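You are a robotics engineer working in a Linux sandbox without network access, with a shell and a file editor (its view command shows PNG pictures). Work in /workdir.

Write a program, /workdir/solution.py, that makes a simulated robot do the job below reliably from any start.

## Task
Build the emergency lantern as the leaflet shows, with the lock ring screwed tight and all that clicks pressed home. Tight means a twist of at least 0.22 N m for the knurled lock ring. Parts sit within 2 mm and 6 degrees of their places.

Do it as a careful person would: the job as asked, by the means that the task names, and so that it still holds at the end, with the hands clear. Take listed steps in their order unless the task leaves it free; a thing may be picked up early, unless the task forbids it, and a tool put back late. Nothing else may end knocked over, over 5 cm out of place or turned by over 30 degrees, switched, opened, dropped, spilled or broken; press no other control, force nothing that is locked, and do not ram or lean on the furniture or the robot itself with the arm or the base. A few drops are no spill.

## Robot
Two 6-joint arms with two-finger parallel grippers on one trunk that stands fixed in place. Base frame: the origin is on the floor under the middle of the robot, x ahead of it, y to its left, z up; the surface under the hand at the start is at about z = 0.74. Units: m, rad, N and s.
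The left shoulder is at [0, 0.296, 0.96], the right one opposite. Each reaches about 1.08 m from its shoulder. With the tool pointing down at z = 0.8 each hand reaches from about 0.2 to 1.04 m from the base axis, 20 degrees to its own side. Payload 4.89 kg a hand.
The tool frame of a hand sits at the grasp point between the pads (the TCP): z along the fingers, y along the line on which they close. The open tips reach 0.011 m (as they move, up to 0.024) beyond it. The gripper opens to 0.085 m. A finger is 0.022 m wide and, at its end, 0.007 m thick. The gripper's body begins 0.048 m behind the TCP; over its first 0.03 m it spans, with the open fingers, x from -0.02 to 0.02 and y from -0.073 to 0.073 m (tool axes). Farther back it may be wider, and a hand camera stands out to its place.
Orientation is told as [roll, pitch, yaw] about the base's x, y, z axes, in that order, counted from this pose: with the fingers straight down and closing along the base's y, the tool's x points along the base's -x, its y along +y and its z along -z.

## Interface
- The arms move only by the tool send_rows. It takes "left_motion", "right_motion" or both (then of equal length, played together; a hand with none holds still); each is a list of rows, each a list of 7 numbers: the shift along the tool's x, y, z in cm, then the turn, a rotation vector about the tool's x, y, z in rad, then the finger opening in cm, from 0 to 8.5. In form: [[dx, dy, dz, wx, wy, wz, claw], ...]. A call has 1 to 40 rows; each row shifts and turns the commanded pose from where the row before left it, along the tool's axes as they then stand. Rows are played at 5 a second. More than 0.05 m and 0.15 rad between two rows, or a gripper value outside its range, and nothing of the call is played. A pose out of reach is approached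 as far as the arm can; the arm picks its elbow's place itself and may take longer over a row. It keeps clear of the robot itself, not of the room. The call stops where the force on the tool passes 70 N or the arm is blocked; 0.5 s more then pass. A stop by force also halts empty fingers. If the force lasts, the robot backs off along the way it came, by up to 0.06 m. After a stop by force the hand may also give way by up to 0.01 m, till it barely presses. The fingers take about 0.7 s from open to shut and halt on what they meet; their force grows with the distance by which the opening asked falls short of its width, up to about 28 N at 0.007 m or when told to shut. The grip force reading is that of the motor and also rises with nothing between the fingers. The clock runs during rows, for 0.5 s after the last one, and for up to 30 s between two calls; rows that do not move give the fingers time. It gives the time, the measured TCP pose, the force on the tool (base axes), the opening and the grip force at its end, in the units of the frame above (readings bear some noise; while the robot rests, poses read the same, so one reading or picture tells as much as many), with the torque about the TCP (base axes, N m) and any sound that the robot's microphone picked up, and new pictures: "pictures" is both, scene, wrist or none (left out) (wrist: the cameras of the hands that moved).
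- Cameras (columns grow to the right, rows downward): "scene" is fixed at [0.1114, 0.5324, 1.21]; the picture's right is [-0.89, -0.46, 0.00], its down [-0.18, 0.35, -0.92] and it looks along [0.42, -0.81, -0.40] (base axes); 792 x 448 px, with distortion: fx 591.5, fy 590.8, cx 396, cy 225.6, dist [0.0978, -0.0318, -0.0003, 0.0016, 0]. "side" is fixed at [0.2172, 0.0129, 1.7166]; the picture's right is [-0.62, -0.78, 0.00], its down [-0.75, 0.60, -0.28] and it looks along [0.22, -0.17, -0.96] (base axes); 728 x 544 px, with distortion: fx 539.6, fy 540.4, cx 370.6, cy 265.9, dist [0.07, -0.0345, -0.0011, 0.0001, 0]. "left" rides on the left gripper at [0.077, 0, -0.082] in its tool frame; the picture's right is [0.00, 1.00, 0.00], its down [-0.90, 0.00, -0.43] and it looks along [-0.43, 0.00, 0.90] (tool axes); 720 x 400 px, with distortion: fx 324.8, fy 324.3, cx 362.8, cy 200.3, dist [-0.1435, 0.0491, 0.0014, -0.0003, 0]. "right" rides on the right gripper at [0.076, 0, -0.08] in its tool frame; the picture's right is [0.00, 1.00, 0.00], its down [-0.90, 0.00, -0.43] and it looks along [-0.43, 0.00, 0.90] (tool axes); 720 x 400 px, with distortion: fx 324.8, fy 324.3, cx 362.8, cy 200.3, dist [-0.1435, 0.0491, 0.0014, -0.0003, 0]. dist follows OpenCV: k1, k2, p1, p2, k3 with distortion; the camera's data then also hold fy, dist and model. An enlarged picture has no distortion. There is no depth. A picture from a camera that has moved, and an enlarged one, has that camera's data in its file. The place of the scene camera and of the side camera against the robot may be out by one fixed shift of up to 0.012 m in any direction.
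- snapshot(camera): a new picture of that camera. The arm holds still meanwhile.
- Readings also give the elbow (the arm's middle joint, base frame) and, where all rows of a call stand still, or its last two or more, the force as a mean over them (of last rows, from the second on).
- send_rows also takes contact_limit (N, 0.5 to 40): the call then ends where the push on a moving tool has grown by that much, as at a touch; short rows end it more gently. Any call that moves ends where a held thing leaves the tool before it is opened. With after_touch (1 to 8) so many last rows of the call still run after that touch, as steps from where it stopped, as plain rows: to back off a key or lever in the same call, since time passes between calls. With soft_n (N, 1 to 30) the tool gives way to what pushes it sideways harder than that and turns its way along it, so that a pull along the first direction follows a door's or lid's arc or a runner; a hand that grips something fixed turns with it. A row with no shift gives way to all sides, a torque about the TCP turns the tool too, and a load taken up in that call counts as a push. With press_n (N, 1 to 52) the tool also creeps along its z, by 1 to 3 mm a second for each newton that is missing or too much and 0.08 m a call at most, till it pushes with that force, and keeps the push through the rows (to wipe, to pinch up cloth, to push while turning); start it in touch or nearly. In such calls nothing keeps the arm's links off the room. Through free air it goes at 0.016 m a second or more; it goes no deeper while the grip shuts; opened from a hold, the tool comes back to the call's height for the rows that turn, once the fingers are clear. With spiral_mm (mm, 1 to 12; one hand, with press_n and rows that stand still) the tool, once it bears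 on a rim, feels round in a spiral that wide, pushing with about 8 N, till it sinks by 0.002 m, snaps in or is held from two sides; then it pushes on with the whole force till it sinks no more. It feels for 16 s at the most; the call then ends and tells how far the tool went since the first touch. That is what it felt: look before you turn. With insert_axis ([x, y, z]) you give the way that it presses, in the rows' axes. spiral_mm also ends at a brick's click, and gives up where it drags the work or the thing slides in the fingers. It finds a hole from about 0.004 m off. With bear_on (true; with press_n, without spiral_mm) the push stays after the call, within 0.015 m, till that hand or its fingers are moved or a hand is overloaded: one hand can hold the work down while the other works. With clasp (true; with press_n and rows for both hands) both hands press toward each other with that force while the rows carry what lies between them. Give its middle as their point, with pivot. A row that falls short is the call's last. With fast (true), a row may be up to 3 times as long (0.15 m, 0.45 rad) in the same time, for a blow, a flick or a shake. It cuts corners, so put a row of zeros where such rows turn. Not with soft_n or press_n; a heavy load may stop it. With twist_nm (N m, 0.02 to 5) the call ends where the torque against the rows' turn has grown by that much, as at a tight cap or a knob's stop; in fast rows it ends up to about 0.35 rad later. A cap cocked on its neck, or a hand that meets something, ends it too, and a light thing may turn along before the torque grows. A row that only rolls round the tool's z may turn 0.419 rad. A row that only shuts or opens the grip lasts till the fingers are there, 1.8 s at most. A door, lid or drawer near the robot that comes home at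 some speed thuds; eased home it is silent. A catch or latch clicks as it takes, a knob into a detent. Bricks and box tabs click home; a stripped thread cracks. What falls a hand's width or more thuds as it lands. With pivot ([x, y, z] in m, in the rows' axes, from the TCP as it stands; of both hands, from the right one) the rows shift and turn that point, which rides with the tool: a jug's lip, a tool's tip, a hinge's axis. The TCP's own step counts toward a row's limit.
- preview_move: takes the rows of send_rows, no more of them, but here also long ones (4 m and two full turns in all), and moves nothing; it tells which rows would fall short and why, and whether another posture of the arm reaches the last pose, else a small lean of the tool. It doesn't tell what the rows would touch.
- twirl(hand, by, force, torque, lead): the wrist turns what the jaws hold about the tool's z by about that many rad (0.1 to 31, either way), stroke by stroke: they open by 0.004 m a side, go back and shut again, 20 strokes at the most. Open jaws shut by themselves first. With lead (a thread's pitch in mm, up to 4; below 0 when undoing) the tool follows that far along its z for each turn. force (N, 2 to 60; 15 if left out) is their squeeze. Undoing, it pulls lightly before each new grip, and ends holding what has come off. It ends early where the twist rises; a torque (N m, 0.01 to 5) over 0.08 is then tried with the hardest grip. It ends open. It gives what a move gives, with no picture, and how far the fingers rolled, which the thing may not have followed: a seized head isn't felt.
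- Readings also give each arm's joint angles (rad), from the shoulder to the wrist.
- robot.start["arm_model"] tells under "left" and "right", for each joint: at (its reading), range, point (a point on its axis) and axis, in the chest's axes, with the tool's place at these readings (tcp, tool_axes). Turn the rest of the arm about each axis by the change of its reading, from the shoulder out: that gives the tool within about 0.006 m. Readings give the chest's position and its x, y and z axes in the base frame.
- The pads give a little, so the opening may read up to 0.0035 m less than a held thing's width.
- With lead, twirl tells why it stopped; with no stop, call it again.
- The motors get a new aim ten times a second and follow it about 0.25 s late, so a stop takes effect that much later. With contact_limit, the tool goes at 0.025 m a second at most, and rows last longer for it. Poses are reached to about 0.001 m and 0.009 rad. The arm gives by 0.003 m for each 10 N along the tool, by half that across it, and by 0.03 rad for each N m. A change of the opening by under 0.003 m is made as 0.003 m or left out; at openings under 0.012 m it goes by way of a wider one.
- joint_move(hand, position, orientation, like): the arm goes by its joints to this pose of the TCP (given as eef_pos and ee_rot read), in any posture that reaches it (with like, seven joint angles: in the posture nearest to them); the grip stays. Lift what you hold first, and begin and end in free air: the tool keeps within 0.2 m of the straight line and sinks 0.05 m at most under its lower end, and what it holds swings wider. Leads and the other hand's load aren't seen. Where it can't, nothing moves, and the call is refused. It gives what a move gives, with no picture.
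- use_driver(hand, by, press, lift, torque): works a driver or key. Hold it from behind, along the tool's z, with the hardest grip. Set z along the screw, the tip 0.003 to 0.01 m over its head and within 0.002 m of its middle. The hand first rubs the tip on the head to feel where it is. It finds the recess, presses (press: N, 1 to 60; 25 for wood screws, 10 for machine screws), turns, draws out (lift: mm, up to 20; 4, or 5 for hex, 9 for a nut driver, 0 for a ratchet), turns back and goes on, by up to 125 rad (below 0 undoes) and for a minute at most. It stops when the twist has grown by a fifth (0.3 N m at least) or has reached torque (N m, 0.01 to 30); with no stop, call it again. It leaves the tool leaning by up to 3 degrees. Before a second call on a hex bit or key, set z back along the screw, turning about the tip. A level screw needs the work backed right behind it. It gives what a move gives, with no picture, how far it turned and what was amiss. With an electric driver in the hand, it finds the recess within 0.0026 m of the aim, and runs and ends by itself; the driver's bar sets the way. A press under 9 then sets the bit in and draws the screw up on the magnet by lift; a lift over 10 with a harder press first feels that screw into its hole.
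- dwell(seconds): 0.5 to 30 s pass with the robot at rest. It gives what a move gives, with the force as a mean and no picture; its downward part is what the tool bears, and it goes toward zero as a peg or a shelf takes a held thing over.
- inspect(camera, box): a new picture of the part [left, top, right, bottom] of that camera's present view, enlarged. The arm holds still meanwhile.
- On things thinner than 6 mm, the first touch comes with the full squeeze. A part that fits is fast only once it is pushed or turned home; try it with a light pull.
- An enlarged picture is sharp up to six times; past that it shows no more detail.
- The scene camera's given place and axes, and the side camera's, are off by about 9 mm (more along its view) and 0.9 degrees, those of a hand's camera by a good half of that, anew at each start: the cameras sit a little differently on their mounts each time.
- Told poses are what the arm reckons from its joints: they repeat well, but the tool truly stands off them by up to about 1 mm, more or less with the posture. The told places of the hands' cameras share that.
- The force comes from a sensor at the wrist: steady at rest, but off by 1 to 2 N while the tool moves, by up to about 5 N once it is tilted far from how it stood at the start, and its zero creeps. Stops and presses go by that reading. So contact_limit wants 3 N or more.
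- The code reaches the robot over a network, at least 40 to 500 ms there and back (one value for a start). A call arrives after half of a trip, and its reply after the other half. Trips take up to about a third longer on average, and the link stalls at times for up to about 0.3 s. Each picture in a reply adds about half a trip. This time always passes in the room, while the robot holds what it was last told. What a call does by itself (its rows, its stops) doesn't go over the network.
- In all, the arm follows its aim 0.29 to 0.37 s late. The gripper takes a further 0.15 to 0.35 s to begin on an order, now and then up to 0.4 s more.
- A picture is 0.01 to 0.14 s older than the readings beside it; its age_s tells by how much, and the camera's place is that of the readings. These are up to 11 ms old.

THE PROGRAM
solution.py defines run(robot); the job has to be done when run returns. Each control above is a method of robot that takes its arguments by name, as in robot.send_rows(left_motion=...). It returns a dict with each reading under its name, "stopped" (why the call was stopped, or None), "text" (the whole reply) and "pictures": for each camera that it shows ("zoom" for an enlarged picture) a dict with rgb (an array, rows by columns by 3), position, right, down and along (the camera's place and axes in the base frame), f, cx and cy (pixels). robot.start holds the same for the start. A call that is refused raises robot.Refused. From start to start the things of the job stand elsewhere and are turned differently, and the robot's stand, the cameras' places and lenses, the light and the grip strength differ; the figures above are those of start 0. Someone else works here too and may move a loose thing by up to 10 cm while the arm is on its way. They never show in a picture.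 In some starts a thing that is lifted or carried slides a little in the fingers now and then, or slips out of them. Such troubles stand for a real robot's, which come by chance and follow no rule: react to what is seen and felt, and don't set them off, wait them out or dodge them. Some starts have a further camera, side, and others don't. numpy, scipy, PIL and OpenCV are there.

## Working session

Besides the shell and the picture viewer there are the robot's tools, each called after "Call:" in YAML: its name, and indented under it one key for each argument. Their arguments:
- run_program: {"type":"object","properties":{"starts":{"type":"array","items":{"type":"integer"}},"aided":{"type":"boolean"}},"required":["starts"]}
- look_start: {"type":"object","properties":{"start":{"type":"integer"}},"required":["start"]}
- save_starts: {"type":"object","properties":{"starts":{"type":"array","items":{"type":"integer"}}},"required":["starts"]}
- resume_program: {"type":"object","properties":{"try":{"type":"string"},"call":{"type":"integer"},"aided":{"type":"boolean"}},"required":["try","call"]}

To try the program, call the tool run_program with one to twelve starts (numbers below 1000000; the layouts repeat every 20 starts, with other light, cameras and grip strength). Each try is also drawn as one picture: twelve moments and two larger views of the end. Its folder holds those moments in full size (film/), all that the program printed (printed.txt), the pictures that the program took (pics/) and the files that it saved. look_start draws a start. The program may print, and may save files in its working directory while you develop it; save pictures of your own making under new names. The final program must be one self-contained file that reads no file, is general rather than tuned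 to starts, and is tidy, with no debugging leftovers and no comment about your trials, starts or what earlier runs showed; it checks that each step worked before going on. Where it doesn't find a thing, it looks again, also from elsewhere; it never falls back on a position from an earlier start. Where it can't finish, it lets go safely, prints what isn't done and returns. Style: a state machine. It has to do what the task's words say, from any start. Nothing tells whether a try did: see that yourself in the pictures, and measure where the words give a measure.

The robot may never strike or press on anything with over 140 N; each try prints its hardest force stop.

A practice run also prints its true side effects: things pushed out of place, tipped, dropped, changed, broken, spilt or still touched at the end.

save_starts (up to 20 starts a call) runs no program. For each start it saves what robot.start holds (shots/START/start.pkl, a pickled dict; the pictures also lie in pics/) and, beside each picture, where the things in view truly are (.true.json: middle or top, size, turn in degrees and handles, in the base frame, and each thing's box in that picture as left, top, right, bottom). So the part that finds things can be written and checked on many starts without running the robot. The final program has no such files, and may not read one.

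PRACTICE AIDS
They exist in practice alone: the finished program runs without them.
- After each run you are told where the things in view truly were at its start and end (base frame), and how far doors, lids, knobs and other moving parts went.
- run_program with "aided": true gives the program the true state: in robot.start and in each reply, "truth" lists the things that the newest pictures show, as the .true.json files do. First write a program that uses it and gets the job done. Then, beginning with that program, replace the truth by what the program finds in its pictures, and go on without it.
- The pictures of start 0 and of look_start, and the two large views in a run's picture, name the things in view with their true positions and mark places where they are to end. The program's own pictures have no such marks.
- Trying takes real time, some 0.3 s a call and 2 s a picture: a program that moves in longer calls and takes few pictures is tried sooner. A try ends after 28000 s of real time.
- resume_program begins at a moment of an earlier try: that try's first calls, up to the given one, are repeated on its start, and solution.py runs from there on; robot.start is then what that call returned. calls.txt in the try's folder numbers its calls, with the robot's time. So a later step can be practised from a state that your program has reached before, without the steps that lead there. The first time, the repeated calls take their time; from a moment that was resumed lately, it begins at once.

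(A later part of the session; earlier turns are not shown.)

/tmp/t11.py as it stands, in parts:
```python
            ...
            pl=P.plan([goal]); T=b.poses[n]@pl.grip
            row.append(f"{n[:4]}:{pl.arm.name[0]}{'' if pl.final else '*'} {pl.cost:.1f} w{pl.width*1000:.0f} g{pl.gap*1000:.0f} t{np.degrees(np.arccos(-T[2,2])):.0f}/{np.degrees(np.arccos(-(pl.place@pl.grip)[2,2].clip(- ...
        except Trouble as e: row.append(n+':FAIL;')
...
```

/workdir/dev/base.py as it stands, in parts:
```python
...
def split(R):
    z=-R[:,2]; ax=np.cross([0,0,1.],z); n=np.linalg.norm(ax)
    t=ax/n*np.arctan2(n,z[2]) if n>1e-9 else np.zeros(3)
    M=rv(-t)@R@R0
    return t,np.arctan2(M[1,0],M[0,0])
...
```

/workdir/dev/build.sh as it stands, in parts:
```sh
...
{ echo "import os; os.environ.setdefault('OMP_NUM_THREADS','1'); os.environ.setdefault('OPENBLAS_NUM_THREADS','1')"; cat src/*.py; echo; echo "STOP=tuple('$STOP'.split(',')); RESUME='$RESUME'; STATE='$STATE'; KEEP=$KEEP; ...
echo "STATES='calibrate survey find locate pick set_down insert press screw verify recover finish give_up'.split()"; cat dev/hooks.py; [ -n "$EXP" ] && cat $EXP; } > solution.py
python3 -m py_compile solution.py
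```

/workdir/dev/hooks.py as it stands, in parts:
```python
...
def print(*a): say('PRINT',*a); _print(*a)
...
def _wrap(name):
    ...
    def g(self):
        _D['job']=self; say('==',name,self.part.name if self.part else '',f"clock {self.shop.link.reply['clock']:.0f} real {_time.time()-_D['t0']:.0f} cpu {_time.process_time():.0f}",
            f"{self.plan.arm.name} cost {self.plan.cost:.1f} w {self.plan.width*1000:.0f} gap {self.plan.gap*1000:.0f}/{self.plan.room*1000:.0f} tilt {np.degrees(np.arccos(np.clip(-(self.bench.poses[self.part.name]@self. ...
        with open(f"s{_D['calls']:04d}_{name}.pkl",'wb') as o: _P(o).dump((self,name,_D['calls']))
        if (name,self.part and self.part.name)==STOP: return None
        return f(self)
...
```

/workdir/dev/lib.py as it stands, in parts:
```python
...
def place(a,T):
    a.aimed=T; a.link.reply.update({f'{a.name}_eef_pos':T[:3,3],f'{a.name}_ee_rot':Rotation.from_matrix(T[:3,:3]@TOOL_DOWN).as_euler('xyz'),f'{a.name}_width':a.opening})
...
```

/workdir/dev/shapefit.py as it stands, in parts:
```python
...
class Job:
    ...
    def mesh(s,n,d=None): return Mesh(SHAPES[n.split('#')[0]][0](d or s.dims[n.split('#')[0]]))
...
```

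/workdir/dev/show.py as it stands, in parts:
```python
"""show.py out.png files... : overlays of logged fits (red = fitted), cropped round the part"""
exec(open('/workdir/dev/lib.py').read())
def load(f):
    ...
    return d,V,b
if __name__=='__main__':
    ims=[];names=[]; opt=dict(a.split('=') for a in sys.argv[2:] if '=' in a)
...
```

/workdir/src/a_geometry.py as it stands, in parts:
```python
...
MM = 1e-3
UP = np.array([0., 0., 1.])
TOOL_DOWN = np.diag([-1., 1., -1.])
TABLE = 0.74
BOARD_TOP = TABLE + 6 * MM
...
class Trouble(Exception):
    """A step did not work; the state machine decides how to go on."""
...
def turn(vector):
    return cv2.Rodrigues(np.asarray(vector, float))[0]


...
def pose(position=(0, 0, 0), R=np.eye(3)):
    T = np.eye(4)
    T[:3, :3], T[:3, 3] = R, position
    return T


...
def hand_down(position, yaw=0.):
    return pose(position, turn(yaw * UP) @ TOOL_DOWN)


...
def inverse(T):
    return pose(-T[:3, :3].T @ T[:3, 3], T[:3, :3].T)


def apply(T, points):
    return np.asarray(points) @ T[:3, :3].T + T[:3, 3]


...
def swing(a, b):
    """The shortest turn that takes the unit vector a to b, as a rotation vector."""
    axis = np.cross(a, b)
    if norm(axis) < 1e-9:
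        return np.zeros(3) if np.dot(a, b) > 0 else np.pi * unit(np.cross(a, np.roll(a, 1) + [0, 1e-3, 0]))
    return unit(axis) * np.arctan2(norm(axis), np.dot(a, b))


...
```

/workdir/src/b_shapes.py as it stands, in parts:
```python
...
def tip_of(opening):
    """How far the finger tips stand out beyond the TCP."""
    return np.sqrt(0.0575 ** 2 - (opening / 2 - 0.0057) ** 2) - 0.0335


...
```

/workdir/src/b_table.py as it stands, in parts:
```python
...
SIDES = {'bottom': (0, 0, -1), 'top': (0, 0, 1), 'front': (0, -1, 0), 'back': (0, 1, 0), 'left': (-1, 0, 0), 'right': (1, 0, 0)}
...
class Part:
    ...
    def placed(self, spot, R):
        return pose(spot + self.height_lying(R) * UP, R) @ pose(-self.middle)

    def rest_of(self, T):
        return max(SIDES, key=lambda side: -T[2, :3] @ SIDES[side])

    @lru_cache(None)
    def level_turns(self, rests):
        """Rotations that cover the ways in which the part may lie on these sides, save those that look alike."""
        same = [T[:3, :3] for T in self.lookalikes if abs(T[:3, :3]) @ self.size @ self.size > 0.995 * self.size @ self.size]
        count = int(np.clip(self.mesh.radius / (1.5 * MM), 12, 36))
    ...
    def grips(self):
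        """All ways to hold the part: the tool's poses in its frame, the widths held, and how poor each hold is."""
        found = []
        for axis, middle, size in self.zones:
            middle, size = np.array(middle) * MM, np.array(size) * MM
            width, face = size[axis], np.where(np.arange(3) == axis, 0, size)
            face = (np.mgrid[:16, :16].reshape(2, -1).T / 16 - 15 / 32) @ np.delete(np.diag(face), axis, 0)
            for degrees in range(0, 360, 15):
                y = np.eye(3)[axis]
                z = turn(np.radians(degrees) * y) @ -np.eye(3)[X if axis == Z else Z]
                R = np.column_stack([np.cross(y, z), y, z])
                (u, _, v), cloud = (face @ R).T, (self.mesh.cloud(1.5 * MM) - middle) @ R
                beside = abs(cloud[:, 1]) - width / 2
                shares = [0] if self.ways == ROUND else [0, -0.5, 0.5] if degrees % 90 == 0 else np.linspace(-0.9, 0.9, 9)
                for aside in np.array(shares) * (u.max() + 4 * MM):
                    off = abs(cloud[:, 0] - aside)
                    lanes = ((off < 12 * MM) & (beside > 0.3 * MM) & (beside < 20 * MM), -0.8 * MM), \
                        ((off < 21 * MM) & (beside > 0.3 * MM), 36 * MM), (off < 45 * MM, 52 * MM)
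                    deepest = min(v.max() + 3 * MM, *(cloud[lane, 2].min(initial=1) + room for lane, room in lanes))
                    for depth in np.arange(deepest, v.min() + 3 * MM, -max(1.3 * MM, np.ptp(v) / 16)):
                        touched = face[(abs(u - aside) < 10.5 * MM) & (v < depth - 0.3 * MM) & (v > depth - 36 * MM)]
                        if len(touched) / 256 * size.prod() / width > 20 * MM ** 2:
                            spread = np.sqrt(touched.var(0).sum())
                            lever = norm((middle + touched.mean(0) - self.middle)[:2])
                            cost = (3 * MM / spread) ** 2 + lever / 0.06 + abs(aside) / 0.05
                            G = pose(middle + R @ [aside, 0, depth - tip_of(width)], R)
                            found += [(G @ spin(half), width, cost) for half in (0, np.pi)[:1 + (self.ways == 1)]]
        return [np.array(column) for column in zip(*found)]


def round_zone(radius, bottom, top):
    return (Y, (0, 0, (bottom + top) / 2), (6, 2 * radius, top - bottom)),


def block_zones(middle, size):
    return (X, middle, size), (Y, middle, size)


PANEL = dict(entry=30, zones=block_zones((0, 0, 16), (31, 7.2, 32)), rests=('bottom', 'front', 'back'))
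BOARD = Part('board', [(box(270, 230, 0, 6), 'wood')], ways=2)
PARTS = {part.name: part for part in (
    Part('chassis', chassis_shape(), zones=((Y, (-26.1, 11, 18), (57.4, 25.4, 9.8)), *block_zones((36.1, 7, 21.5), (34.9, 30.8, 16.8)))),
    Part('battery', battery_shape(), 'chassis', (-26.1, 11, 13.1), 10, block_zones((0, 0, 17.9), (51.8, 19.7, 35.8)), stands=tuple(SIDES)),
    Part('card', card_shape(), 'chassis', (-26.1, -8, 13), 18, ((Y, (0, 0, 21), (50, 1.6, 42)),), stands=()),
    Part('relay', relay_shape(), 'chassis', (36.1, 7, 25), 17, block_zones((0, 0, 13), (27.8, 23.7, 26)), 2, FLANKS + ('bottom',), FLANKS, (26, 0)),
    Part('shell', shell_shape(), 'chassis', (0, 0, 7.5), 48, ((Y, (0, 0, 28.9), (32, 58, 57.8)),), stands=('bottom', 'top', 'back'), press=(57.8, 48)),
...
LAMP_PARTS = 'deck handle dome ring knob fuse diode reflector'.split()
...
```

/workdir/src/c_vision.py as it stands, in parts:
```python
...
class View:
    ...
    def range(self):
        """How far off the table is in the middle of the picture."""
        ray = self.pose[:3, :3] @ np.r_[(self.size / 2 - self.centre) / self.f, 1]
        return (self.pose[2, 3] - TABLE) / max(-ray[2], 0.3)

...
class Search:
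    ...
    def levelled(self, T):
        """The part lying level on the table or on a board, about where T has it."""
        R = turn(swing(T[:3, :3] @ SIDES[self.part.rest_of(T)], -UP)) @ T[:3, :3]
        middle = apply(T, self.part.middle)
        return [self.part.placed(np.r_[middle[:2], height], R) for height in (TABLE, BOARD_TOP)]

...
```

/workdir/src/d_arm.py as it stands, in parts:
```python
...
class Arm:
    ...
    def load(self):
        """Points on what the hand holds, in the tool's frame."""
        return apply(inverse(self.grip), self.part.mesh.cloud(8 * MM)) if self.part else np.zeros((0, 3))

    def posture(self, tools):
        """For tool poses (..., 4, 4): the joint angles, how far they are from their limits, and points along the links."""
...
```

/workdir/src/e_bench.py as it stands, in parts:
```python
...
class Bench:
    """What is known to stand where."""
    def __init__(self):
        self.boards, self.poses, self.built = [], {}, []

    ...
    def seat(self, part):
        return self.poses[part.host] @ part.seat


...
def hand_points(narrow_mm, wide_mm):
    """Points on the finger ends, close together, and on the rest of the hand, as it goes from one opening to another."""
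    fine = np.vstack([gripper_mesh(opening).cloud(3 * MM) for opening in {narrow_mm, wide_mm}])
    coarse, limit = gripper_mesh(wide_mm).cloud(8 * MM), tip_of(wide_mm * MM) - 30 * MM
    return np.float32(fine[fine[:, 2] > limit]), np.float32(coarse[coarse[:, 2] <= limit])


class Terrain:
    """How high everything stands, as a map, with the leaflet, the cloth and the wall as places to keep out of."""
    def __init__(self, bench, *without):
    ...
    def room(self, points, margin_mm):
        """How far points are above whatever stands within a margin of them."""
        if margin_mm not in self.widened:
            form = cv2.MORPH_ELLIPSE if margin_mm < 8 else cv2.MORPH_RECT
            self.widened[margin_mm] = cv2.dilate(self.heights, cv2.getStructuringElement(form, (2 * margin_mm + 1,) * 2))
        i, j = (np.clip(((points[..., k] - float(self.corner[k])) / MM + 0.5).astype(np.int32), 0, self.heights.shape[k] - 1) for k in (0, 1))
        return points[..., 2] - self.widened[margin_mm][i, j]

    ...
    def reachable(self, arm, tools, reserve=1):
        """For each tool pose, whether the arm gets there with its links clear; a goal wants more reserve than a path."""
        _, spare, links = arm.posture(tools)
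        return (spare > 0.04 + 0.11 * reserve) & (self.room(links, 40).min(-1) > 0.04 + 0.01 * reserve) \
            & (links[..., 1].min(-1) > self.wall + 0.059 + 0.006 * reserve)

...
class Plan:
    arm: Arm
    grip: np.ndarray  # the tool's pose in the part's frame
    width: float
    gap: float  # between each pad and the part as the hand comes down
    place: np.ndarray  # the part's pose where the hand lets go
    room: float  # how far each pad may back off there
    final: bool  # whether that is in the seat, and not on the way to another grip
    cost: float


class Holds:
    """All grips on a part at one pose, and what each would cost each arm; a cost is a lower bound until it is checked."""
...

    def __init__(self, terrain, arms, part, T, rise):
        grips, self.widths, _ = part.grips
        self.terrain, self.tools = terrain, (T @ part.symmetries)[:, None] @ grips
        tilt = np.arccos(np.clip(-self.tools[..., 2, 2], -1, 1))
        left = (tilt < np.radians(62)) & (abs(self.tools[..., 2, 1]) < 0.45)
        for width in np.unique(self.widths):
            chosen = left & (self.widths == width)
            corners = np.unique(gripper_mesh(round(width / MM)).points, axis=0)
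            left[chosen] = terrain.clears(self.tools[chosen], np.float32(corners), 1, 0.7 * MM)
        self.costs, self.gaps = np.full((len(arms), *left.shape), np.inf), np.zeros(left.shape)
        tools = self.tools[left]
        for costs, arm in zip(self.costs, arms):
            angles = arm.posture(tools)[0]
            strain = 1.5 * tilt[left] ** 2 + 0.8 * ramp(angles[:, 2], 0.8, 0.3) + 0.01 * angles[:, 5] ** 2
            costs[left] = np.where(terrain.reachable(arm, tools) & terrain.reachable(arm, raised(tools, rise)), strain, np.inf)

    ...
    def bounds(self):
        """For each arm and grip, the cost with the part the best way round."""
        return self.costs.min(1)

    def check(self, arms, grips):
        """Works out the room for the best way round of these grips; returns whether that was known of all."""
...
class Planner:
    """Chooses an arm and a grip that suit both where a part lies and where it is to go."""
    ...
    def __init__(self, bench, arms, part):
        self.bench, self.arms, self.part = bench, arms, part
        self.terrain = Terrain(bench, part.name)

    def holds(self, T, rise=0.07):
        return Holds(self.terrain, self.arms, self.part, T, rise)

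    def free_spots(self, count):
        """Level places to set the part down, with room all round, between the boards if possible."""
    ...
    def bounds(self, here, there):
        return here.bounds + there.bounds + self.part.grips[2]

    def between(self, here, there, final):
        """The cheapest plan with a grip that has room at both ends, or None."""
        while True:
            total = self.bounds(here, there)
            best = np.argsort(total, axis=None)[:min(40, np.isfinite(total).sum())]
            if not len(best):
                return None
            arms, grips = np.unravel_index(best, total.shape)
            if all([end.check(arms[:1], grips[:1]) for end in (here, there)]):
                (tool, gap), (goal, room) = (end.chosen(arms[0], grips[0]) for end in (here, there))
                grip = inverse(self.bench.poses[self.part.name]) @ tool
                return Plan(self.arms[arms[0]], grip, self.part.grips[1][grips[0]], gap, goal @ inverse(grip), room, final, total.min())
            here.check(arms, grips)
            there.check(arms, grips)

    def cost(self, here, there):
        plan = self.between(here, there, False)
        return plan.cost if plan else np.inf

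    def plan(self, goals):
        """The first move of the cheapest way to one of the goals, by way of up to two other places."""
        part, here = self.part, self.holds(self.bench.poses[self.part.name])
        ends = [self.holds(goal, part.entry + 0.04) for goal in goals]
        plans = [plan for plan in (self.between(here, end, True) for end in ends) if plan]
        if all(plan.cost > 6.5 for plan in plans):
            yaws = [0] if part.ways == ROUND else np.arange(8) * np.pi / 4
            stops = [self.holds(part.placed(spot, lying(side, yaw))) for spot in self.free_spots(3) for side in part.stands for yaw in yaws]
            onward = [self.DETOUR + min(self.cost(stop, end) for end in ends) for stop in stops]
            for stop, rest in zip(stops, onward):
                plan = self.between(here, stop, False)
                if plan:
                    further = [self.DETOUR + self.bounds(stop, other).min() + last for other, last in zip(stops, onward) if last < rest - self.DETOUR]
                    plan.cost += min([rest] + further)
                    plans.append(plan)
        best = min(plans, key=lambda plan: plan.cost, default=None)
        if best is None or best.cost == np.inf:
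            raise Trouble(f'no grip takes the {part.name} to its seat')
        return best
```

```bash
cd /workdir
ls /tmp/found1*.pkl | wc -l; cat > /tmp/t13.py <<'EOF'
exec(open('/workdir/dev/lib.py').read())
class L: pass
link=L(); link.robot=L(); link.robot.start=link.reply=pickle.load(open('/workdir/shots/0/start.pkl','rb'))
arms=[Arm(link,n) for n in('left','right')]
def setup(s,name):
    b=Bench(); b.boards=pickle.load(open(f'/tmp/boards{s}.pkl','rb')); b.poses=pickle.load(open(f'/tmp/found{s}.pkl','rb'))
    for n,p in PARTS.items():
        goal=pose(b.gap+[-.07,0.01,0]) if n=='chassis' else b.seat(p)
        if n==name: return b,p,goal
        b.poses[n]=goal
def full(H):
    n=H.costs.shape[2]
    for a in range(2):
        for _ in range(H.costs.shape[1]*2):
            g=np.flatnonzero(np.isfinite(H.bounds[a]))
            if not len(g) or H.check(np.full(len(g),a),g): break
def table(p,H,tag):
    G=p.grips[0]
    for a in range(2):
        ok=np.isfinite(H.bounds[a]); d={}
        for g in np.flatnonzero(ok):
            key=('xyz'[abs(G[g][:3,1]).argmax()],tuple(int(x) for x in np.round(G[g][:3,2]*10)))
            d[key]=min(d.get(key,99),H.bounds[a][g]+p.grips[2][g])
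        print('  ',tag,arms[a].name,' '.join(f'{k[0]}{k[1]}:{v:.1f}'.replace(', ',',') for k,v in sorted(d.items())))
if __name__=='__main__':
  for s in map(int,sys.argv[2:]):
    b,p,goal=setup(s,sys.argv[1]); P=Planner(b,arms,p); T=b.poses[p.name]
    print(s,'B',b.boards[0][:2,3],'at',(apply(T,p.middle)-b.boards[0][:3,3])*1000,'up',T[2,:3],'zdir',T[:3,2])
    for tag,H in(('here',P.holds(T)),('seat',P.holds(goal,p.entry+.04))): full(H); table(p,H,tag)
    print('   spots',[((x-b.gap)*1000).round() for x in P.free_spots(3)])
EOF
python3 /tmp/t13.py fuse 108 111 112 113 117; python3 /tmp/t13.py knob 104 106;  python3 /tmp/t13.py jack 111
```

```text
20
108 B [ 0.66 -0.36] at [  72.34 -109.58    8.77] up [-1.   -0.01 -0.03] zdir [-0.94 -0.34 -0.03]
   here left 
   here right 
   seat left x(0,-9,-5):3.2 x(0,-7,-7):2.5 x(0,-5,-9):2.0 x(0,-3,-10):1.9 x(0,3,-10):1.9 x(0,5,-9):2.0 x(0,7,-7):2.6 x(0,9,-5):3.2 y(-9,0,-5):2.4 y(-7,0,-7):1.7 y(-5,0,-9):1.1 y(-3,0,-10):0.7 y(0,0,-10):0.4 y(3,0,-10):0.7 y(5,0,-9):1.1 y(7,0,-7):1.6 y(9,0,-5):2.4
   seat right x(0,-9,-5):3.3 x(0,-7,-7):2.5 x(0,-5,-9):2.0 x(0,-3,-10):1.9 x(0,3,-10):1.9 x(0,5,-9):2.0 x(0,7,-7):2.4 x(0,9,-5):3.2 y(-9,0,-5):2.4 y(-7,0,-7):1.7 y(-5,0,-9):1.1 y(-3,0,-10):0.7 y(0,0,-10):0.4 y(3,0,-10):0.7 y(5,0,-9):1.1 y(7,0,-7):1.6 y(9,0,-5):2.4
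   spots [array([80.,  0.,  0.]), array([   0., -130.,    6.]), array([ 70., 130.,   6.])]
111 B [ 0.6  -0.41] at [ -27.35 -137.65    3.03] up [-1.    0.02  0.03] zdir [-0.97 -0.24  0.03]
   here left 
   here right 
   seat left x(0,-9,-5):3.1 x(0,-7,-7):2.4 x(0,-5,-9):1.8 x(0,-3,-10):1.5 x(0,3,-10):1.5 x(0,5,-9):1.8 x(0,7,-7):2.4 x(0,9,-5):3.1 y(-9,0,-5):2.4 y(-7,0,-7):1.7 y(-5,0,-9):1.1 y(-3,0,-10):0.7 y(0,0,-10):0.4 y(3,0,-10):0.7 y(5,0,-9):1.1 y(7,0,-7):1.6 y(9,0,-5):2.4
   seat right x(0,-9,-5):3.1 x(0,-7,-7):2.4 x(0,-5,-9):1.8 x(0,-3,-10):1.5 x(0,3,-10):1.5 x(0,5,-9):1.8 x(0,7,-7):2.4 x(0,9,-5):3.1 y(-7,0,-7):1.7 y(-5,0,-9):1.1 y(-3,0,-10):0.7 y(0,0,-10):0.4 y(3,0,-10):0.7 y(5,0,-9):1.1 y(7,0,-7):1.6 y(9,0,-5):2.4
   spots [array([80.,  0., -0.]), array([   0., -130.,    6.]), array([ 70., 130.,   6.])]
112 B [ 0.81 -0.36] at [  64.42 -110.57    9.63] up [ 1.   -0.01 -0.01] zdir [-0.17  0.99 -0.01]
   here left 
   here right 
   seat left x(0,-9,-5):3.3 x(0,-7,-7):2.5 x(0,-5,-9):2.0 x(0,-3,-10):1.9 x(0,3,-10):1.9 x(0,5,-9):2.0 x(0,7,-7):2.6 x(0,9,-5):3.3 y(-9,0,-5):2.4 y(-7,0,-7):1.7 y(-5,0,-9):1.1 y(-3,0,-10):0.7 y(0,0,-10):0.4 y(3,0,-10):0.7 y(5,0,-9):1.1 y(7,0,-7):1.6 y(9,0,-5):2.4
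   seat right x(0,-9,-5):3.3 x(0,-7,-7):2.6 x(0,-5,-9):2.0 x(0,-3,-10):1.9 x(0,3,-10):1.9 x(0,5,-9):2.0 x(0,7,-7):2.5 x(0,9,-5):3.3 y(-5,0,-9):1.1 y(-3,0,-10):0.7 y(0,0,-10):0.4 y(3,0,-10):0.7 y(5,0,-9):1.1 y(7,0,-7):1.6 y(9,0,-5):2.4
   spots [array([80.,  0., -0.]), array([   0., -130.,    6.]), array([ 70., 130.,   7.])]
113 B [ 0.55 -0.36] at [ 100.12 -133.23    5.75] up [-0.98  0.19 -0.02] zdir [ 0.83 -0.56 -0.02]
   here left 
   here right 
   seat left x(0,-9,-5):3.1 x(0,-7,-7):2.4 x(0,-5,-9):1.8 x(0,-3,-10):1.5 x(0,3,-10):1.5 x(0,5,-9):1.8 x(0,7,-7):2.4 x(0,9,-5):3.1 y(-9,0,-5):2.4 y(-7,0,-7):1.7 y(-5,0,-9):1.1 y(-3,0,-10):0.7 y(0,0,-10):0.4 y(3,0,-10):0.7 y(5,0,-9):1.1 y(7,0,-7):1.6 y(9,0,-5):2.4
   seat right x(0,-9,-5):3.1 x(0,-7,-7):2.4 x(0,-5,-9):1.8 x(0,-3,-10):1.5 x(0,3,-10):1.5 x(0,5,-9):1.8 x(0,7,-7):2.4 x(0,9,-5):3.1 y(-9,0,-5):2.4 y(-7,0,-7):1.7 y(-5,0,-9):1.1 y(-3,0,-10):0.7 y(0,0,-10):0.4 y(3,0,-10):0.7 y(5,0,-9):1.1 y(7,0,-7):1.6 y(9,0,-5):2.4
   spots [array([80.,  0., -0.]), array([   0., -130.,    6.]), array([ 70., 130.,   6.])]
117 B [ 0.66 -0.46] at [  76.63 -105.92    9.54] up [-1.   -0.01 -0.03] zdir [-0.86 -0.51 -0.03]
   here left 
   here right 
   seat left x(0,-9,-5):3.1 x(0,-7,-7):2.4 x(0,-5,-9):1.8 x(0,-3,-10):1.5 x(0,0,-10):1.2 x(0,3,-10):1.5 x(0,5,-9):1.8 x(0,7,-7):2.5 x(0,9,-5):3.1 y(-9,0,-5):2.4 y(-7,0,-7):1.7 y(-5,0,-9):1.1 y(-3,0,-10):0.7 y(0,0,-10):0.4 y(3,0,-10):0.7 y(5,0,-9):1.1 y(7,0,-7):1.6 y(9,0,-5):2.4
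   seat right x(0,-9,-5):3.1 x(0,-7,-7):2.4 x(0,-5,-9):1.8 x(0,-3,-10):1.5 x(0,0,-10):1.2 x(0,3,-10):1.5 x(0,5,-9):1.8 x(0,7,-7):2.4 x(0,9,-5):3.1 y(-5,0,-9):2.8 y(-3,0,-10):0.7 y(0,0,-10):0.4 y(3,0,-10):0.7 y(5,0,-9):1.1 y(7,0,-7):1.6 y(9,0,-5):2.4
   spots [array([80.,  0., -0.]), array([   0., -130.,    7.]), array([ 70., 130.,   5.])]
104 B [ 0.61 -0.46] at [ 118.47 -110.31   12.6 ] up [0.01 0.01 1.  ] zdir [0.01 0.   1.  ]
   here left 
   here right 
   seat left y(0,0,-10):2.6
   seat right y(0,0,-10):2.6
   spots [array([80.,  0., -1.]), array([ 70., 120.,   6.]), array([-110., -130.,    6.])]
106 B [ 0.7  -0.36] at [ -77.96 -124.33    7.34] up [-0.01 -0.01  1.  ] zdir [-0.01 -0.01  1.  ]
   here left 
   here right 
   seat left y(-3,0,-10):3.3 y(0,0,-10):1.5 y(3,0,-10):3.3
   seat right y(-3,0,-10):2.9 y(0,0,-10):1.5
   spots [array([80.,  0., -0.]), array([   0., -120.,    6.]), array([ 70., 120.,   6.])]
111 B [ 0.6  -0.41] at [ -5.02 563.52   7.56] up [-0.11  0.99 -0.09] zdir [ 0.81  0.59 -0.09]
   here left x(0,-10,-3):1.0 x(0,-10,0):0.3 x(0,-10,3):0.6 x(0,-9,5):1.6 x(0,-7,7):2.9 x(0,-5,9):3.2
   here right x(0,-10,-3):1.4 x(0,-10,0):0.3 x(0,-10,3):0.6 x(0,-9,5):1.6 x(0,-7,7):2.9
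   seat left y(-5,0,-9):2.7 y(-3,0,-10):1.4 y(0,0,-10):0.6 y(3,0,-10):1.4 y(5,0,-9):1.8 y(7,0,-7):2.2 y(9,0,-5):3.2
   seat right y(-9,0,-5):3.2 y(-7,0,-7):2.2 y(-5,0,-9):1.8 y(-3,0,-10):1.4 y(0,0,-10):0.6 y(3,0,-10):1.4 y(5,0,-9):1.8 y(7,0,-7):2.2 y(9,0,-5):3.2
   spots [array([80.,  0., -0.]), array([ 70., 130.,   6.]), array([ 70., 230.,   6.])]
```

```bash
cd /workdir; cat > /tmp/t14.py <<'EOF'
exec(open('/tmp/t13.py').read().split("if __name__")[0])
for s in range(100,120):
    B=pickle.load(open(f'/tmp/boards{s}.pkl','rb')); F=pickle.load(open(f'/tmp/found{s}.pkl','rb'))
    print(s,(B[0][:2,3]*1000).round(),round(np.degrees(np.arctan2(B[0][1,0],B[0][0,0])),1),{n:tuple(((apply(F[n],PARTS[n].middle)-B[0][:3,3])[:2]*1000).round().astype(int).tolist()) for n in LAMP_PARTS[2:] if (apply(F[n],PARTS[n].middle)-B[0][:3,3])[1]<-.085})
a=arms[1]; print(a.posture(hand_down([.45,-.535,1.04]))[2]*1000); print(a.limits)
EOF
python3 /tmp/t14.py; grep -n -i "stop\|block" runs/00[234]_start0/calls.txt runs/00[234]_start0/printed.txt | head
```

```text
100 [ 505. -407.] 0.0 {'ring': (0, -127), 'knob': (-107, -134), 'fuse': (73, -109)}
101 [ 605. -357.] 0.1 {'ring': (18, -122), 'fuse': (-53, -167)}
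102 [ 656. -458.] 0.0 {'dome': (84, -115), 'fuse': (-88, -129)}
103 [ 504. -457.] 0.0 {'ring': (10, -138)}
104 [ 605. -456.] 0.1 {'ring': (-21, -104), 'knob': (118, -110), 'fuse': (-115, -131)}
105 [ 504. -357.] -0.0 {'dome': (92, -123), 'fuse': (23, -127)}
106 [ 705. -357.] 0.1 {'ring': (34, -138), 'knob': (-78, -124)}
107 [ 705. -358.] -0.0 {'ring': (-97, -123), 'fuse': (21, -100)}
108 [ 655. -357.] 0.0 {'ring': (-14, -136), 'fuse': (72, -110)}
109 [ 603. -359.] -4.1 {'ring': (40, -115), 'reflector': (-128, -104)}
110 [ 606. -407.] 0.1 {'ring': (-7, -132)}
111 [ 605. -407.] 0.0 {'ring': (-96, -131), 'fuse': (-27, -138)}
112 [ 805. -357.] 0.0 {'ring': (1, -119), 'fuse': (64, -111)}
113 [ 555. -357.] 0.1 {'ring': (-63, -117), 'fuse': (100, -133)}
114 [ 559. -465.] -4.4 {'ring': (-36, -96)}
115 [ 505. -457.] -0.0 {'ring': (123, -117), 'knob': (-9, -93), 'fuse': (-133, -153), 'diode': (-144, -94)}
116 [ 705. -358.] 0.0 {'ring': (-42, -134)}
117 [ 655. -457.] -0.1 {'dome': (-100, -138), 'fuse': (77, -106)}
118 [ 805. -357.] 0.0 {'fuse': (59, -112)}
119 [ 601. -363.] -1.3 {'ring': (62, -130), 'knob': (-101, -110)}
[[ -27.64 -375.25 1373.79]
 [ 135.86 -474.27 1327.9 ]
 [ 281.84 -597.64 1282.  ]
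 [ 329.69 -531.05 1282.  ]
 [ 359.05 -469.64 1282.  ]
 [ 409.4  -505.82 1282.  ]
 [ 450.   -535.   1294.  ]
 [ 450.   -535.   1222.  ]]
[[-2.97  2.97]
 [-1.66  1.95]
 [ 0.15  2.86]
 [-1.15  4.76]
 [ 0.3   2.84]
 [-3.05  3.05]]
runs/002_start0/printed.txt:2:go right [ 0.45 -0.55  1.05] -> [0.45, -0.5346, 1.0422] [0.002, -0.005, 0.005] F [0.0, 0.3, -0.3] w 0.0851 t 1.8 stopped in row 4 (right hand): the arm was blocked (forearm on something outside); the commanded pose is now the measured one
runs/002_start0/printed.txt:25:stops so far: 1
runs/002_start0/printed.txt:26:dict_keys(['stopped', 'text', 'clock', 'left_eef_pos', 'left_ee_rot', 'left_wrist_force', 'left_moment', 'left_width', 'left_grip_force', 'left_joint angles', 'left_elbow', 'right_eef_pos', 'right_ee_rot', 'right_wrist_force', 'right_moment', 'right_width', 'right_grip_force', 'right_joint angles', 'right_elbow', "left joints allow a turn about the tool's z of", 'the right forearm leant on something, up to 14 N', 'chest position', 'chest axes', 'stops so far', 'truth', 'pictures'])
```

```bash
cd /workdir; cat > /tmp/t15.py <<'EOF'
exec(open('/tmp/t13.py').read().split("if __name__")[0])
for s in map(int,sys.argv[2:]):
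    b,p,goal=setup(s,sys.argv[1]); P=Planner(b,arms,p); T=b.poses[p.name]; t=P.terrain; arm=arms[1]
    G,W,C=p.grips; tools=((T@p.symmetries)[:,None]@G); res={}
    for w in range(tools.shape[0]):
      for g in range(len(G)):
        X_=tools[w,g]
        if -X_[2,2]<.47 or abs(X_[2,1])>.45: continue
        key=('xyz'[abs(G[g][:3,1]).argmax()],tuple(np.round(-X_[:2,2],1).tolist()))
        f,bd=hand_points(round(W[g]/MM),round(W[g]/MM+5))
        _,sp,links=arm.posture(X_)
        r=(round(float(t.room(apply(X_,f),1).min()*1000),1),round(float(t.room(apply(X_,bd),4).min()*1000),1),round(float(links[:,1].min()-t.wall-.065)*1000),round(float(sp),2),round(float(t.room(links,40).min()*1000-50)))
        q=min(r[0]-.7,r[1]-1.7,r[2],(r[3]-.15)*100,r[4])
        if key not in res or q>res[key][0]: res[key]=(q,r)
    print(s,*[f'{k} {v[1]}' for k,v in sorted(res.items(),key=lambda e:-e[1][0])[:5]],sep='\n   ')
EOF
python3 /tmp/t15.py fuse 108 111 112 113 117; python3 /tmp/t15.py knob 104 106
```

```text
108
   ('z', (-0.1, 0.2)) (-0.6, -16.9, -8, 0.92, 151)
   ('y', (0.4, 0.2)) (1.0, -17.9, -22, 0.4, 43)
   ('y', (0.6, 0.2)) (-2.6, -41.5, -11, 0.3, -9)
   ('z', (-0.2, 0.5)) (-3.2, -52.8, 40, 0.83, 130)
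   ('z', (-0.3, 0.8)) (-7.0, -59.8, 123, 0.31, 28)
111
   ('z', (-0.0, 0.3)) (0.3, 23.5, 8, 0.74, 145)
   ('z', (-0.1, 0.5)) (-0.8, 19.1, 52, 0.7, 125)
   ('z', (-0.2, 0.9)) (-0.8, 3.6, 119, 0.28, 28)
   ('z', (-0.2, 0.7)) (-1.2, 12.3, 87, 0.54, 79)
   ('y', (0.3, 0.1)) (-2.7, 25.9, -38, 0.54, -767)
112
   ('y', (-0.0, 0.3)) (1.5, 30.7, -3, 0.97, 152)
   ('y', (-0.1, 0.5)) (2.5, -33.1, 48, 0.75, 135)
   ('y', (-0.1, 0.7)) (1.4, -41.7, 104, 0.48, 103)
   ('y', (-0.1, 0.9)) (2.8, -56.7, 120, 0.22, 58)
   ('z', (0.3, 0.1)) (1.7, 31.0, -51, 0.5, -759)
113
   ('y', (-0.6, 0.3)) (-1.0, 9.5, -2, 0.58, 50)
   ('y', (-0.8, 0.4)) (0.5, 10.3, 8, 0.25, -3)
   ('z', (0.2, 0.3)) (-1.3, -9.3, -8, 0.97, 52)
   ('y', (-0.5, 0.1)) (-7.5, 17.2, -21, 0.6, 104)
   ('z', (0.3, 0.5)) (-2.5, -28.3, 29, 0.76, 29)
117
   ('z', (-0.5, 0.7)) (-0.8, 10.7, 131, 0.49, 7)
   ('y', (0.2, 0.1)) (0.6, -2.0, -3, 0.77, 59)
   ('z', (-0.4, 0.6)) (-8.4, 12.1, 108, 0.59, 69)
   ('y', (0.4, 0.2)) (2.6, -10.9, 11, 0.92, 44)
   ('y', (0.6, 0.3)) (-3.7, -44.0, 30, 0.54, 14)
104
   ('y', (-0.7, 0.1)) (-0.5, 20.5, -2, 0.24, 59)
   ('y', (-0.9, 0.1)) (-3.6, 8.4, -3, 0.17, -15)
   ('y', (0.0, 0.3)) (5.5, -15.3, 27, 1.01, 63)
   ('y', (-0.8, 0.3)) (-6.9, 5.0, 35, -0.04, -12)
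   ('y', (0.1, 0.2)) (-7.0, -27.1, 20, 1.0, 50)
106
   ('y', (-0.0, 0.2)) (-1.8, 27.4, -3, 0.88, 137)
   ('y', (-0.1, 0.5)) (-3.0, 22.7, 45, 0.79, 118)
   ('y', (-0.3, 0.4)) (-3.0, 22.3, 35, 0.7, 117)
   ('y', (0.3, 0.3)) (-3.1, 20.6, 13, 0.8, 132)
   ('y', (0.2, 0.4)) (-3.1, 16.0, 32, 0.81, 132)
```

```bash
cd /workdir; grep -h "== insert\|push off\|press off\|heard\|== press" runs/01[2-6]_start1/log.txt | cut -c1-110 | awk '/== insert/{p=($4=="shell"||$4=="deck"||$4=="relay")} /== press/{p=1} p' | tail -52; python3 - <<'EOF'
import pickle,numpy as np
print([tuple(((B[1]-B[0])[:2,3]*1000).round().astype(int).tolist()) for B in (pickle.load(open(f'/tmp/boards{s}.pkl','rb')) for s in range(100,120))])
EOF
```

```text
[182] == insert relay clock 359 real 89 cpu 8 
[189] push off [-0.1 0.1 6.9] [0.1 0 0] F [1 1 -2] w 28.1 TOUCH 5
[190] push off [0 0.4 4.6] [-0.3 -0.1 0] F [2 0 0] w 28.1 TOUCH 12
[215] == insert shell clock 428 real 154 cpu 13 
[224] push off [0.2 -0.3 2.2] [-0.1 0.1 0] F [0 0 2] w 58.0 TOUCH 5
[225] push off [0.4 -0.2 2.2] [-0.1 0.1 0] F [0 -0 2] w 58.0 TOUCH 12
[226]    >> heard: snap
[226] push off [0.3 0.1 1.0] [-0.2 0.1 0] F [2 -0 -1] w 58.0 TOUCH 20
[227] push off [0.3 0.1 1.0] [-0.2 0.1 0] F [-0 0 1] w 58.0 TOUCH 32
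[193] == press relay clock 377 real 75 cpu 0 
[196] press off [0 0 5.3] [0 -0.1 0.1] F [0 -0 1] w 0.0 TOUCH 4
[197] press off [-0.1 0.1 5.3] [0 -0.1 0.1] F [0 -0 1] w 0.0 TOUCH 10
[198]    >> heard: snap
[198] press off [0.1 0.1 3.3] [0 -0.1 0.1] F [0 -0 0] w 0.0 TOUCH 16
[199] press off [0 0 0.5] [0 -0.1 0.1] F [0 -0 2] w 0.0 TOUCH 24
[200] press off [0.3 0.2 0.5] [0 -0.1 0.1] F [-1 -0 5] w 0.0 TOUCH 33
[221] == insert shell clock 442 real 42 cpu 4 
[229] push off [-0.2 -0.2 2.3] [-0.1 0.1 0.2] F [0 0 2] w 58.0 TOUCH 5
[230] push off [0.1 -0.1 2.2] [-0.1 0.1 0.2] F [0 1 2] w 58.0 TOUCH 12
[233] == press shell clock 467 real 60 cpu 4 
[236] press off [0.3 0.1 2.0] [0.3 -0.1 0.1] F [0 -0 1] w 48.1 TOUCH 4
[237] press off [0.5 0.2 1.8] [0 -0.2 0.1] F [0 0 2] w 48.1 TOUCH 10
[238] press off [0.6 0.3 1.7] [0 -0.1 0.1] F [0 0 3] w 48.1 TOUCH 16
[239]    >> heard: snap
[239] press off [-0.2 0.1 0.8] [-0.1 -0.4 0] F [0 -1 4] w 45.2 TOUCH 24
[240] press off [0.1 1.2 0.7] [-0.3 -0.3 0] F [-1 -0 7] w 45.5 TOUCH 33
[328] == insert deck clock 666 real 190 cpu 18 
[335] push off [0 0.1 3.0] [0 0 0.2] F [0 0 -0] w 14.0 TOUCH 5
[336] push off [-0.2 0 0.7] [0.2 -0.4 0.3] F [-0 0 1] w 14.0 TOUCH 12
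[339] == press deck clock 683 real 204 cpu 18 
[344] press off [0.5 0.2 2.6] [0 0 -0.2] F [-0 -0 2] w 35.9 TOUCH 4
[345] press off [0.2 0 2.5] [0.1 -0.1 -0.2] F [0 -0 2] w 35.9 TOUCH 10
[346] press off [0.4 0.2 2.4] [0.1 -0.1 -0.2] F [1 -0 3] w 35.9 TOUCH 16
[347]    >> heard: snap
[347] press off [0 0.2 1.3] [0.1 -0.1 -0.2] F [0 -1 4] w 35.9 TOUCH 24
[348] press off [0 0.2 1.4] [0.2 -0.2 -0.2] F [0 -0 5] w 33.3 TOUCH 33
[(23, 435), (1, 432), (7, 443), (1, 434), (-3, 441), (1, 434), (0, 434), (-4, 438), (0, 434), (-3, 461), (2, 429), (0, 434), (0, 434), (0, 434), (-5, 440), (-9, 438), (-1, 435), (1, 435), (-3, 455), (4, 441)]
```

```bash
cd /workdir; python3 - <<'EOF'
import re
def sub(f,a,b,n=1):
    s=open(f).read(); assert s.count(a)>=1,(f,a); open(f,'w').write(s.replace(a,b) if n==0 else s.replace(a,b,n))
sub('src/b_table.py','''        return [np.array(column) for column in zip(*found)]

''','''        return [np.array(column) for column in zip(*found)]

    def pinches(self, T):
        """Like grips, but across any corners of the part as it lies at T: enough to shift it, though not to fit it."""
        points, centre, found = apply(T, self.mesh.points), apply(T, self.middle), []
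        bottom, top = points[:, 2].min(), points[:, 2].max()
        for yaw, lean, aside in product(np.radians(range(0, 360, 10)), np.radians(np.arange(-45, 46, 7.5)), (0, -4 * MM, 4 * MM)):
            heading = turn(yaw * UP)
            R = heading @ turn([0, lean, 0]) @ TOOL_DOWN
            width = 4 * MM * np.ceil(abs((points - centre) @ R[:, 1]).max() / (2 * MM) - 0.2)
            for depth in np.arange(3.5 * MM, top - bottom, 1.2 * MM)[:10 * (width < 0.078)]:
                tip = [*(centre + aside * heading[:, 0])[:2], top - depth]
                found.append((inverse(T) @ pose(tip - tip_of(width) * R[:, 2], R), width, (8 * MM / depth) ** 2 + abs(aside) / 0.01))
        return [np.array(column) for column in zip(*found)]

''')
sub('src/b_table.py','''    def rest_of(self, T):
        return max(SIDES, key=lambda side: -T[2, :3] @ SIDES[side])
''','''    def rest_of(self, T):
        return max(SIDES, key=lambda side: -T[2, :3] @ SIDES[side])

    def level(self, T):
        """T's rotation with the lean taken out."""
        return turn(swing(T[:3, :3] @ SIDES[self.rest_of(T)], -UP)) @ T[:3, :3]
''')
sub('src/c_vision.py','''        R = turn(swing(T[:3, :3] @ SIDES[self.part.rest_of(T)], -UP)) @ T[:3, :3]
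        middle = apply(T, self.part.middle)
        return [self.part.placed(np.r_[middle[:2], height], R) for height in (TABLE, BOARD_TOP)]''','''        middle = apply(T, self.part.middle)
        return [self.part.placed(np.r_[middle[:2], height], self.part.level(T)) for height in (TABLE, BOARD_TOP)]''')
f='src/e_bench.py'
sub(f,'''    def __init__(self, terrain, arms, part, T, rise):
        grips, self.widths, _ = part.grips
        self.terrain, self.tools = terrain, (T @ part.symmetries)[:, None] @ grips
''','''    def __init__(self, terrain, arms, grips, widths, ways, rise):
        self.terrain, self.tools, self.widths = terrain, ways[:, None] @ grips, widths
''')
sub(f,'''        self.terrain = Terrain(bench, part.name)

    def holds(self, T, rise=0.07):
        return Holds(self.terrain, self.arms, self.part, T, rise)
''','''        self.terrain = Terrain(bench, part.name)
        (self.grips, self.widths, self.flaws), self.ways = part.grips, part.symmetries

    def holds(self, T, rise=0.07):
        return Holds(self.terrain, self.arms, self.grips, self.widths, T @ self.ways, rise)
''')
sub(f,"there.bounds + self.part.grips[2]","there.bounds + self.flaws")
sub(f,"def between(self, here, there, final):","def between(self, here, there, purpose):")
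sub(f,"self.part.grips[1][grips[0]], gap, goal @ inverse(grip), room, final, total.min())","self.widths[grips[0]], gap, goal @ inverse(grip), room, purpose, total.min())")
sub(f,"self.between(here, there, False)","self.between(here, there, 'regrip')")
sub(f,"self.between(here, stop, False)","self.between(here, stop, 'regrip')")
sub(f,"self.between(here, end, True)","self.between(here, end, 'fit')")
sub(f,"    final: bool  # whether that is in the seat, and not on the way to another grip\n","    purpose: str  # 'fit' it in its seat, lay it down to 'regrip' it, or just 'shift' it out of a corner\n")
sub(f,'''        best = min(plans, key=lambda plan: plan.cost, default=None)
        if best is None or best.cost == np.inf:
            raise Trouble(f'no grip takes the {part.name} to its seat')
        return best''','''        plans = [plan for plan in plans if plan.cost < np.inf] or self.shifts()
        if not plans:
            raise Trouble(f'no grip takes the {part.name} to its seat')
        return min(plans, key=lambda plan: plan.cost)

    def shifts(self):
        """Plans that take the part to a free spot and leave it lying on the same side."""
        part, T = self.part, self.bench.poses[self.part.name]
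        (self.grips, self.widths, self.flaws), self.ways = part.pinches(T), np.eye(4)[None]
        here = self.holds(T)
        stops = (self.holds(part.placed(spot, turn(yaw * UP) @ part.level(T))) for spot in self.free_spots(2) for yaw in np.arange(4) * np.pi / 2)
        return [plan for plan in (self.between(here, stop, 'shift') for stop in stops) if plan]''')
sub(f,"self.wall + 0.059 + 0.006 * reserve","self.wall + 0.062 + 0.003 * reserve")
sub('dev/hooks.py',"final {self.plan.final}","{self.plan.purpose}")
sub('/tmp/t11.py',"{'' if pl.final else '*'}","{dict(fit='',regrip='*',shift='#')[pl.purpose]}")
EOF
cat > /tmp/t16.py <<'EOF'
exec(open('/tmp/t13.py').read().split("if __name__")[0])
for name,ss in (('fuse',range(100,120)),('knob',(100,104,106,115,119)),('jack',(111,)),('rocker',(114,))):
  for s in ss:
    b,p,goal=setup(s,name); row=[]; t0=time.time()
    for k in range(5):
        try: pl=Planner(b,arms,p).plan([goal])
        except Trouble: row.append('FAIL'); break
        T=b.poses[name]@pl.grip
        row.append(f"{pl.arm.name[0]} {pl.purpose} {pl.cost:.1f} {'xyz'[abs(pl.grip[:3,1]).argmax()]}{abs(pl.grip[:3,1]).max():.2f} w{pl.width*1000:.0f} g{pl.gap*1000:.0f} t{np.degrees(np.arccos(-T[2,2])):.0f}/{np.degrees(np.arccos(-(pl.place@pl.grip)[2,2].clip(-1,1))):.0f} {p.rest_of(pl.place)};")
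        b.poses[name]=pl.place
        if pl.purpose=='fit': break
    print(s,name,*row,f'{time.time()-t0:.0f}s',flush=True)
EOF
python3 /tmp/t16.py
```

```text
100 fuse r regrip 8.7 z1.00 w34 g2 t15/15 right; r fit 3.6 y1.00 w29 g7 t60/30 bottom; 2s
101 fuse r regrip 9.1 y1.00 w29 g4 t29/30 right; r fit 3.6 y1.00 w29 g7 t60/30 bottom; 1s
102 fuse r regrip 8.4 y1.00 w29 g7 t24/30 right; r fit 3.6 y1.00 w29 g7 t60/30 bottom; 1s
103 fuse r regrip 6.9 y1.00 w29 g7 t1/0 left; l fit 3.6 y1.00 w29 g7 t60/30 bottom; 1s
104 fuse r regrip 7.7 y1.00 w29 g7 t10/15 right; r fit 3.6 y1.00 w29 g7 t60/30 bottom; 1s
105 fuse r regrip 8.7 y1.00 w29 g7 t25/30 right; r fit 3.6 y1.00 w29 g7 t60/30 bottom; 1s
106 fuse r regrip 7.5 y1.00 w29 g7 t16/15 left; l fit 3.7 y1.00 w29 g7 t60/30 bottom; 1s
107 fuse r regrip 9.2 y1.00 w29 g4 t28/30 right; r fit 3.9 y1.00 w29 g4 t45/45 bottom; 1s
108 fuse r shift 6.8 z0.86 w52 g2 t15/16 right; r regrip 6.9 y1.00 w29 g7 tnan/0 right; r fit 3.6 y1.00 w29 g7 t60/30 bottom; 3s
109 fuse r regrip 6.9 y1.00 w29 g7 t2/0 left; r fit 3.6 y1.00 w29 g7 t60/30 bottom; 1s
110 fuse r fit 5.0 y1.00 w29 g2 t46/45 bottom; 0s
111 fuse r shift 5.7 z0.97 w52 g4 t15/14 right; r regrip 6.9 y1.00 w29 g7 tnan/0 right; r fit 3.6 y1.00 w29 g7 t60/30 bottom; 3s
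112 fuse r shift 5.7 y0.99 w32 g4 t15/14 left; r regrip 7.2 y1.00 w29 g7 tnan/0 left; r fit 3.9 y1.00 w29 g4 t45/45 bottom; 3s
113 fuse FAIL 1s
114 fuse r fit 0.4 y1.00 w29 g7 t1/0 bottom; 0s
115 fuse r regrip 7.0 y1.00 w29 g7 t2/0 left; l fit 3.7 y1.00 w29 g7 t60/30 bottom; 1s
116 fuse r regrip 7.7 y1.00 w29 g7 t15/15 right; r fit 3.9 y1.00 w29 g4 t45/45 bottom; 1s
117 fuse r shift 3.0 z0.86 w52 g7 t8/9 right; r regrip 6.8 y1.00 w29 g7 t0/0 right; r fit 3.6 y1.00 w29 g7 t60/30 bottom; 3s
118 fuse r fit 4.7 y1.00 w29 g4 t47/45 bottom; 0s
119 fuse r fit 0.4 y1.00 w29 g7 t1/0 bottom; 0s
100 knob r regrip 7.3 x1.00 w18 g7 t15/15 bottom; r fit 3.0 x1.00 w18 g7 t0/0 bottom; 0s
104 knob r shift 1.2 x1.00 w20 g7 t8/7 bottom; r fit 2.6 x0.97 w18 g7 t0/0 bottom; 1s
106 knob r shift 2.8 x1.00 w20 g2 t23/23 bottom; r fit 1.7 x1.00 w18 g7 t0/0 bottom; 1s
115 knob r fit 2.6 y0.87 w18 g7 t1/0 bottom; 0s
119 knob r fit 3.0 y0.71 w18 g7 t16/15 bottom; 0s
111 jack r shift 0.7 z0.81 w44 g7 t15/7 front; r regrip 6.4 x1.00 w31 g7 t30/60 bottom; r fit 0.6 y1.00 w7 g7 tnan/0 bottom; 3s
114 rocker r regrip 6.0 x1.00 w31 g7 t46/45 bottom; l fit 0.6 y1.00 w7 g7 t0/0 bottom; 1s/tmp/t16.py:9: RuntimeWarning: invalid value encountered in arccos
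  row.append(f"{pl.arm.name[0]} {pl.purpose} {pl.cost:.1f} {'xyz'[abs(pl.grip[:3,1]).argmax()]}{abs(pl.grip[:3,1]).max():.2f} w{pl.width*1000:.0f} g{pl.gap*1000:.0f} t{np.degrees(np.arccos(-T[2,2])):.0f}/{np.degrees(np.arccos(-(pl.place@pl.grip)[2,2].clip(-1,1))):.0f} {p.rest_of(pl.place)};")
```

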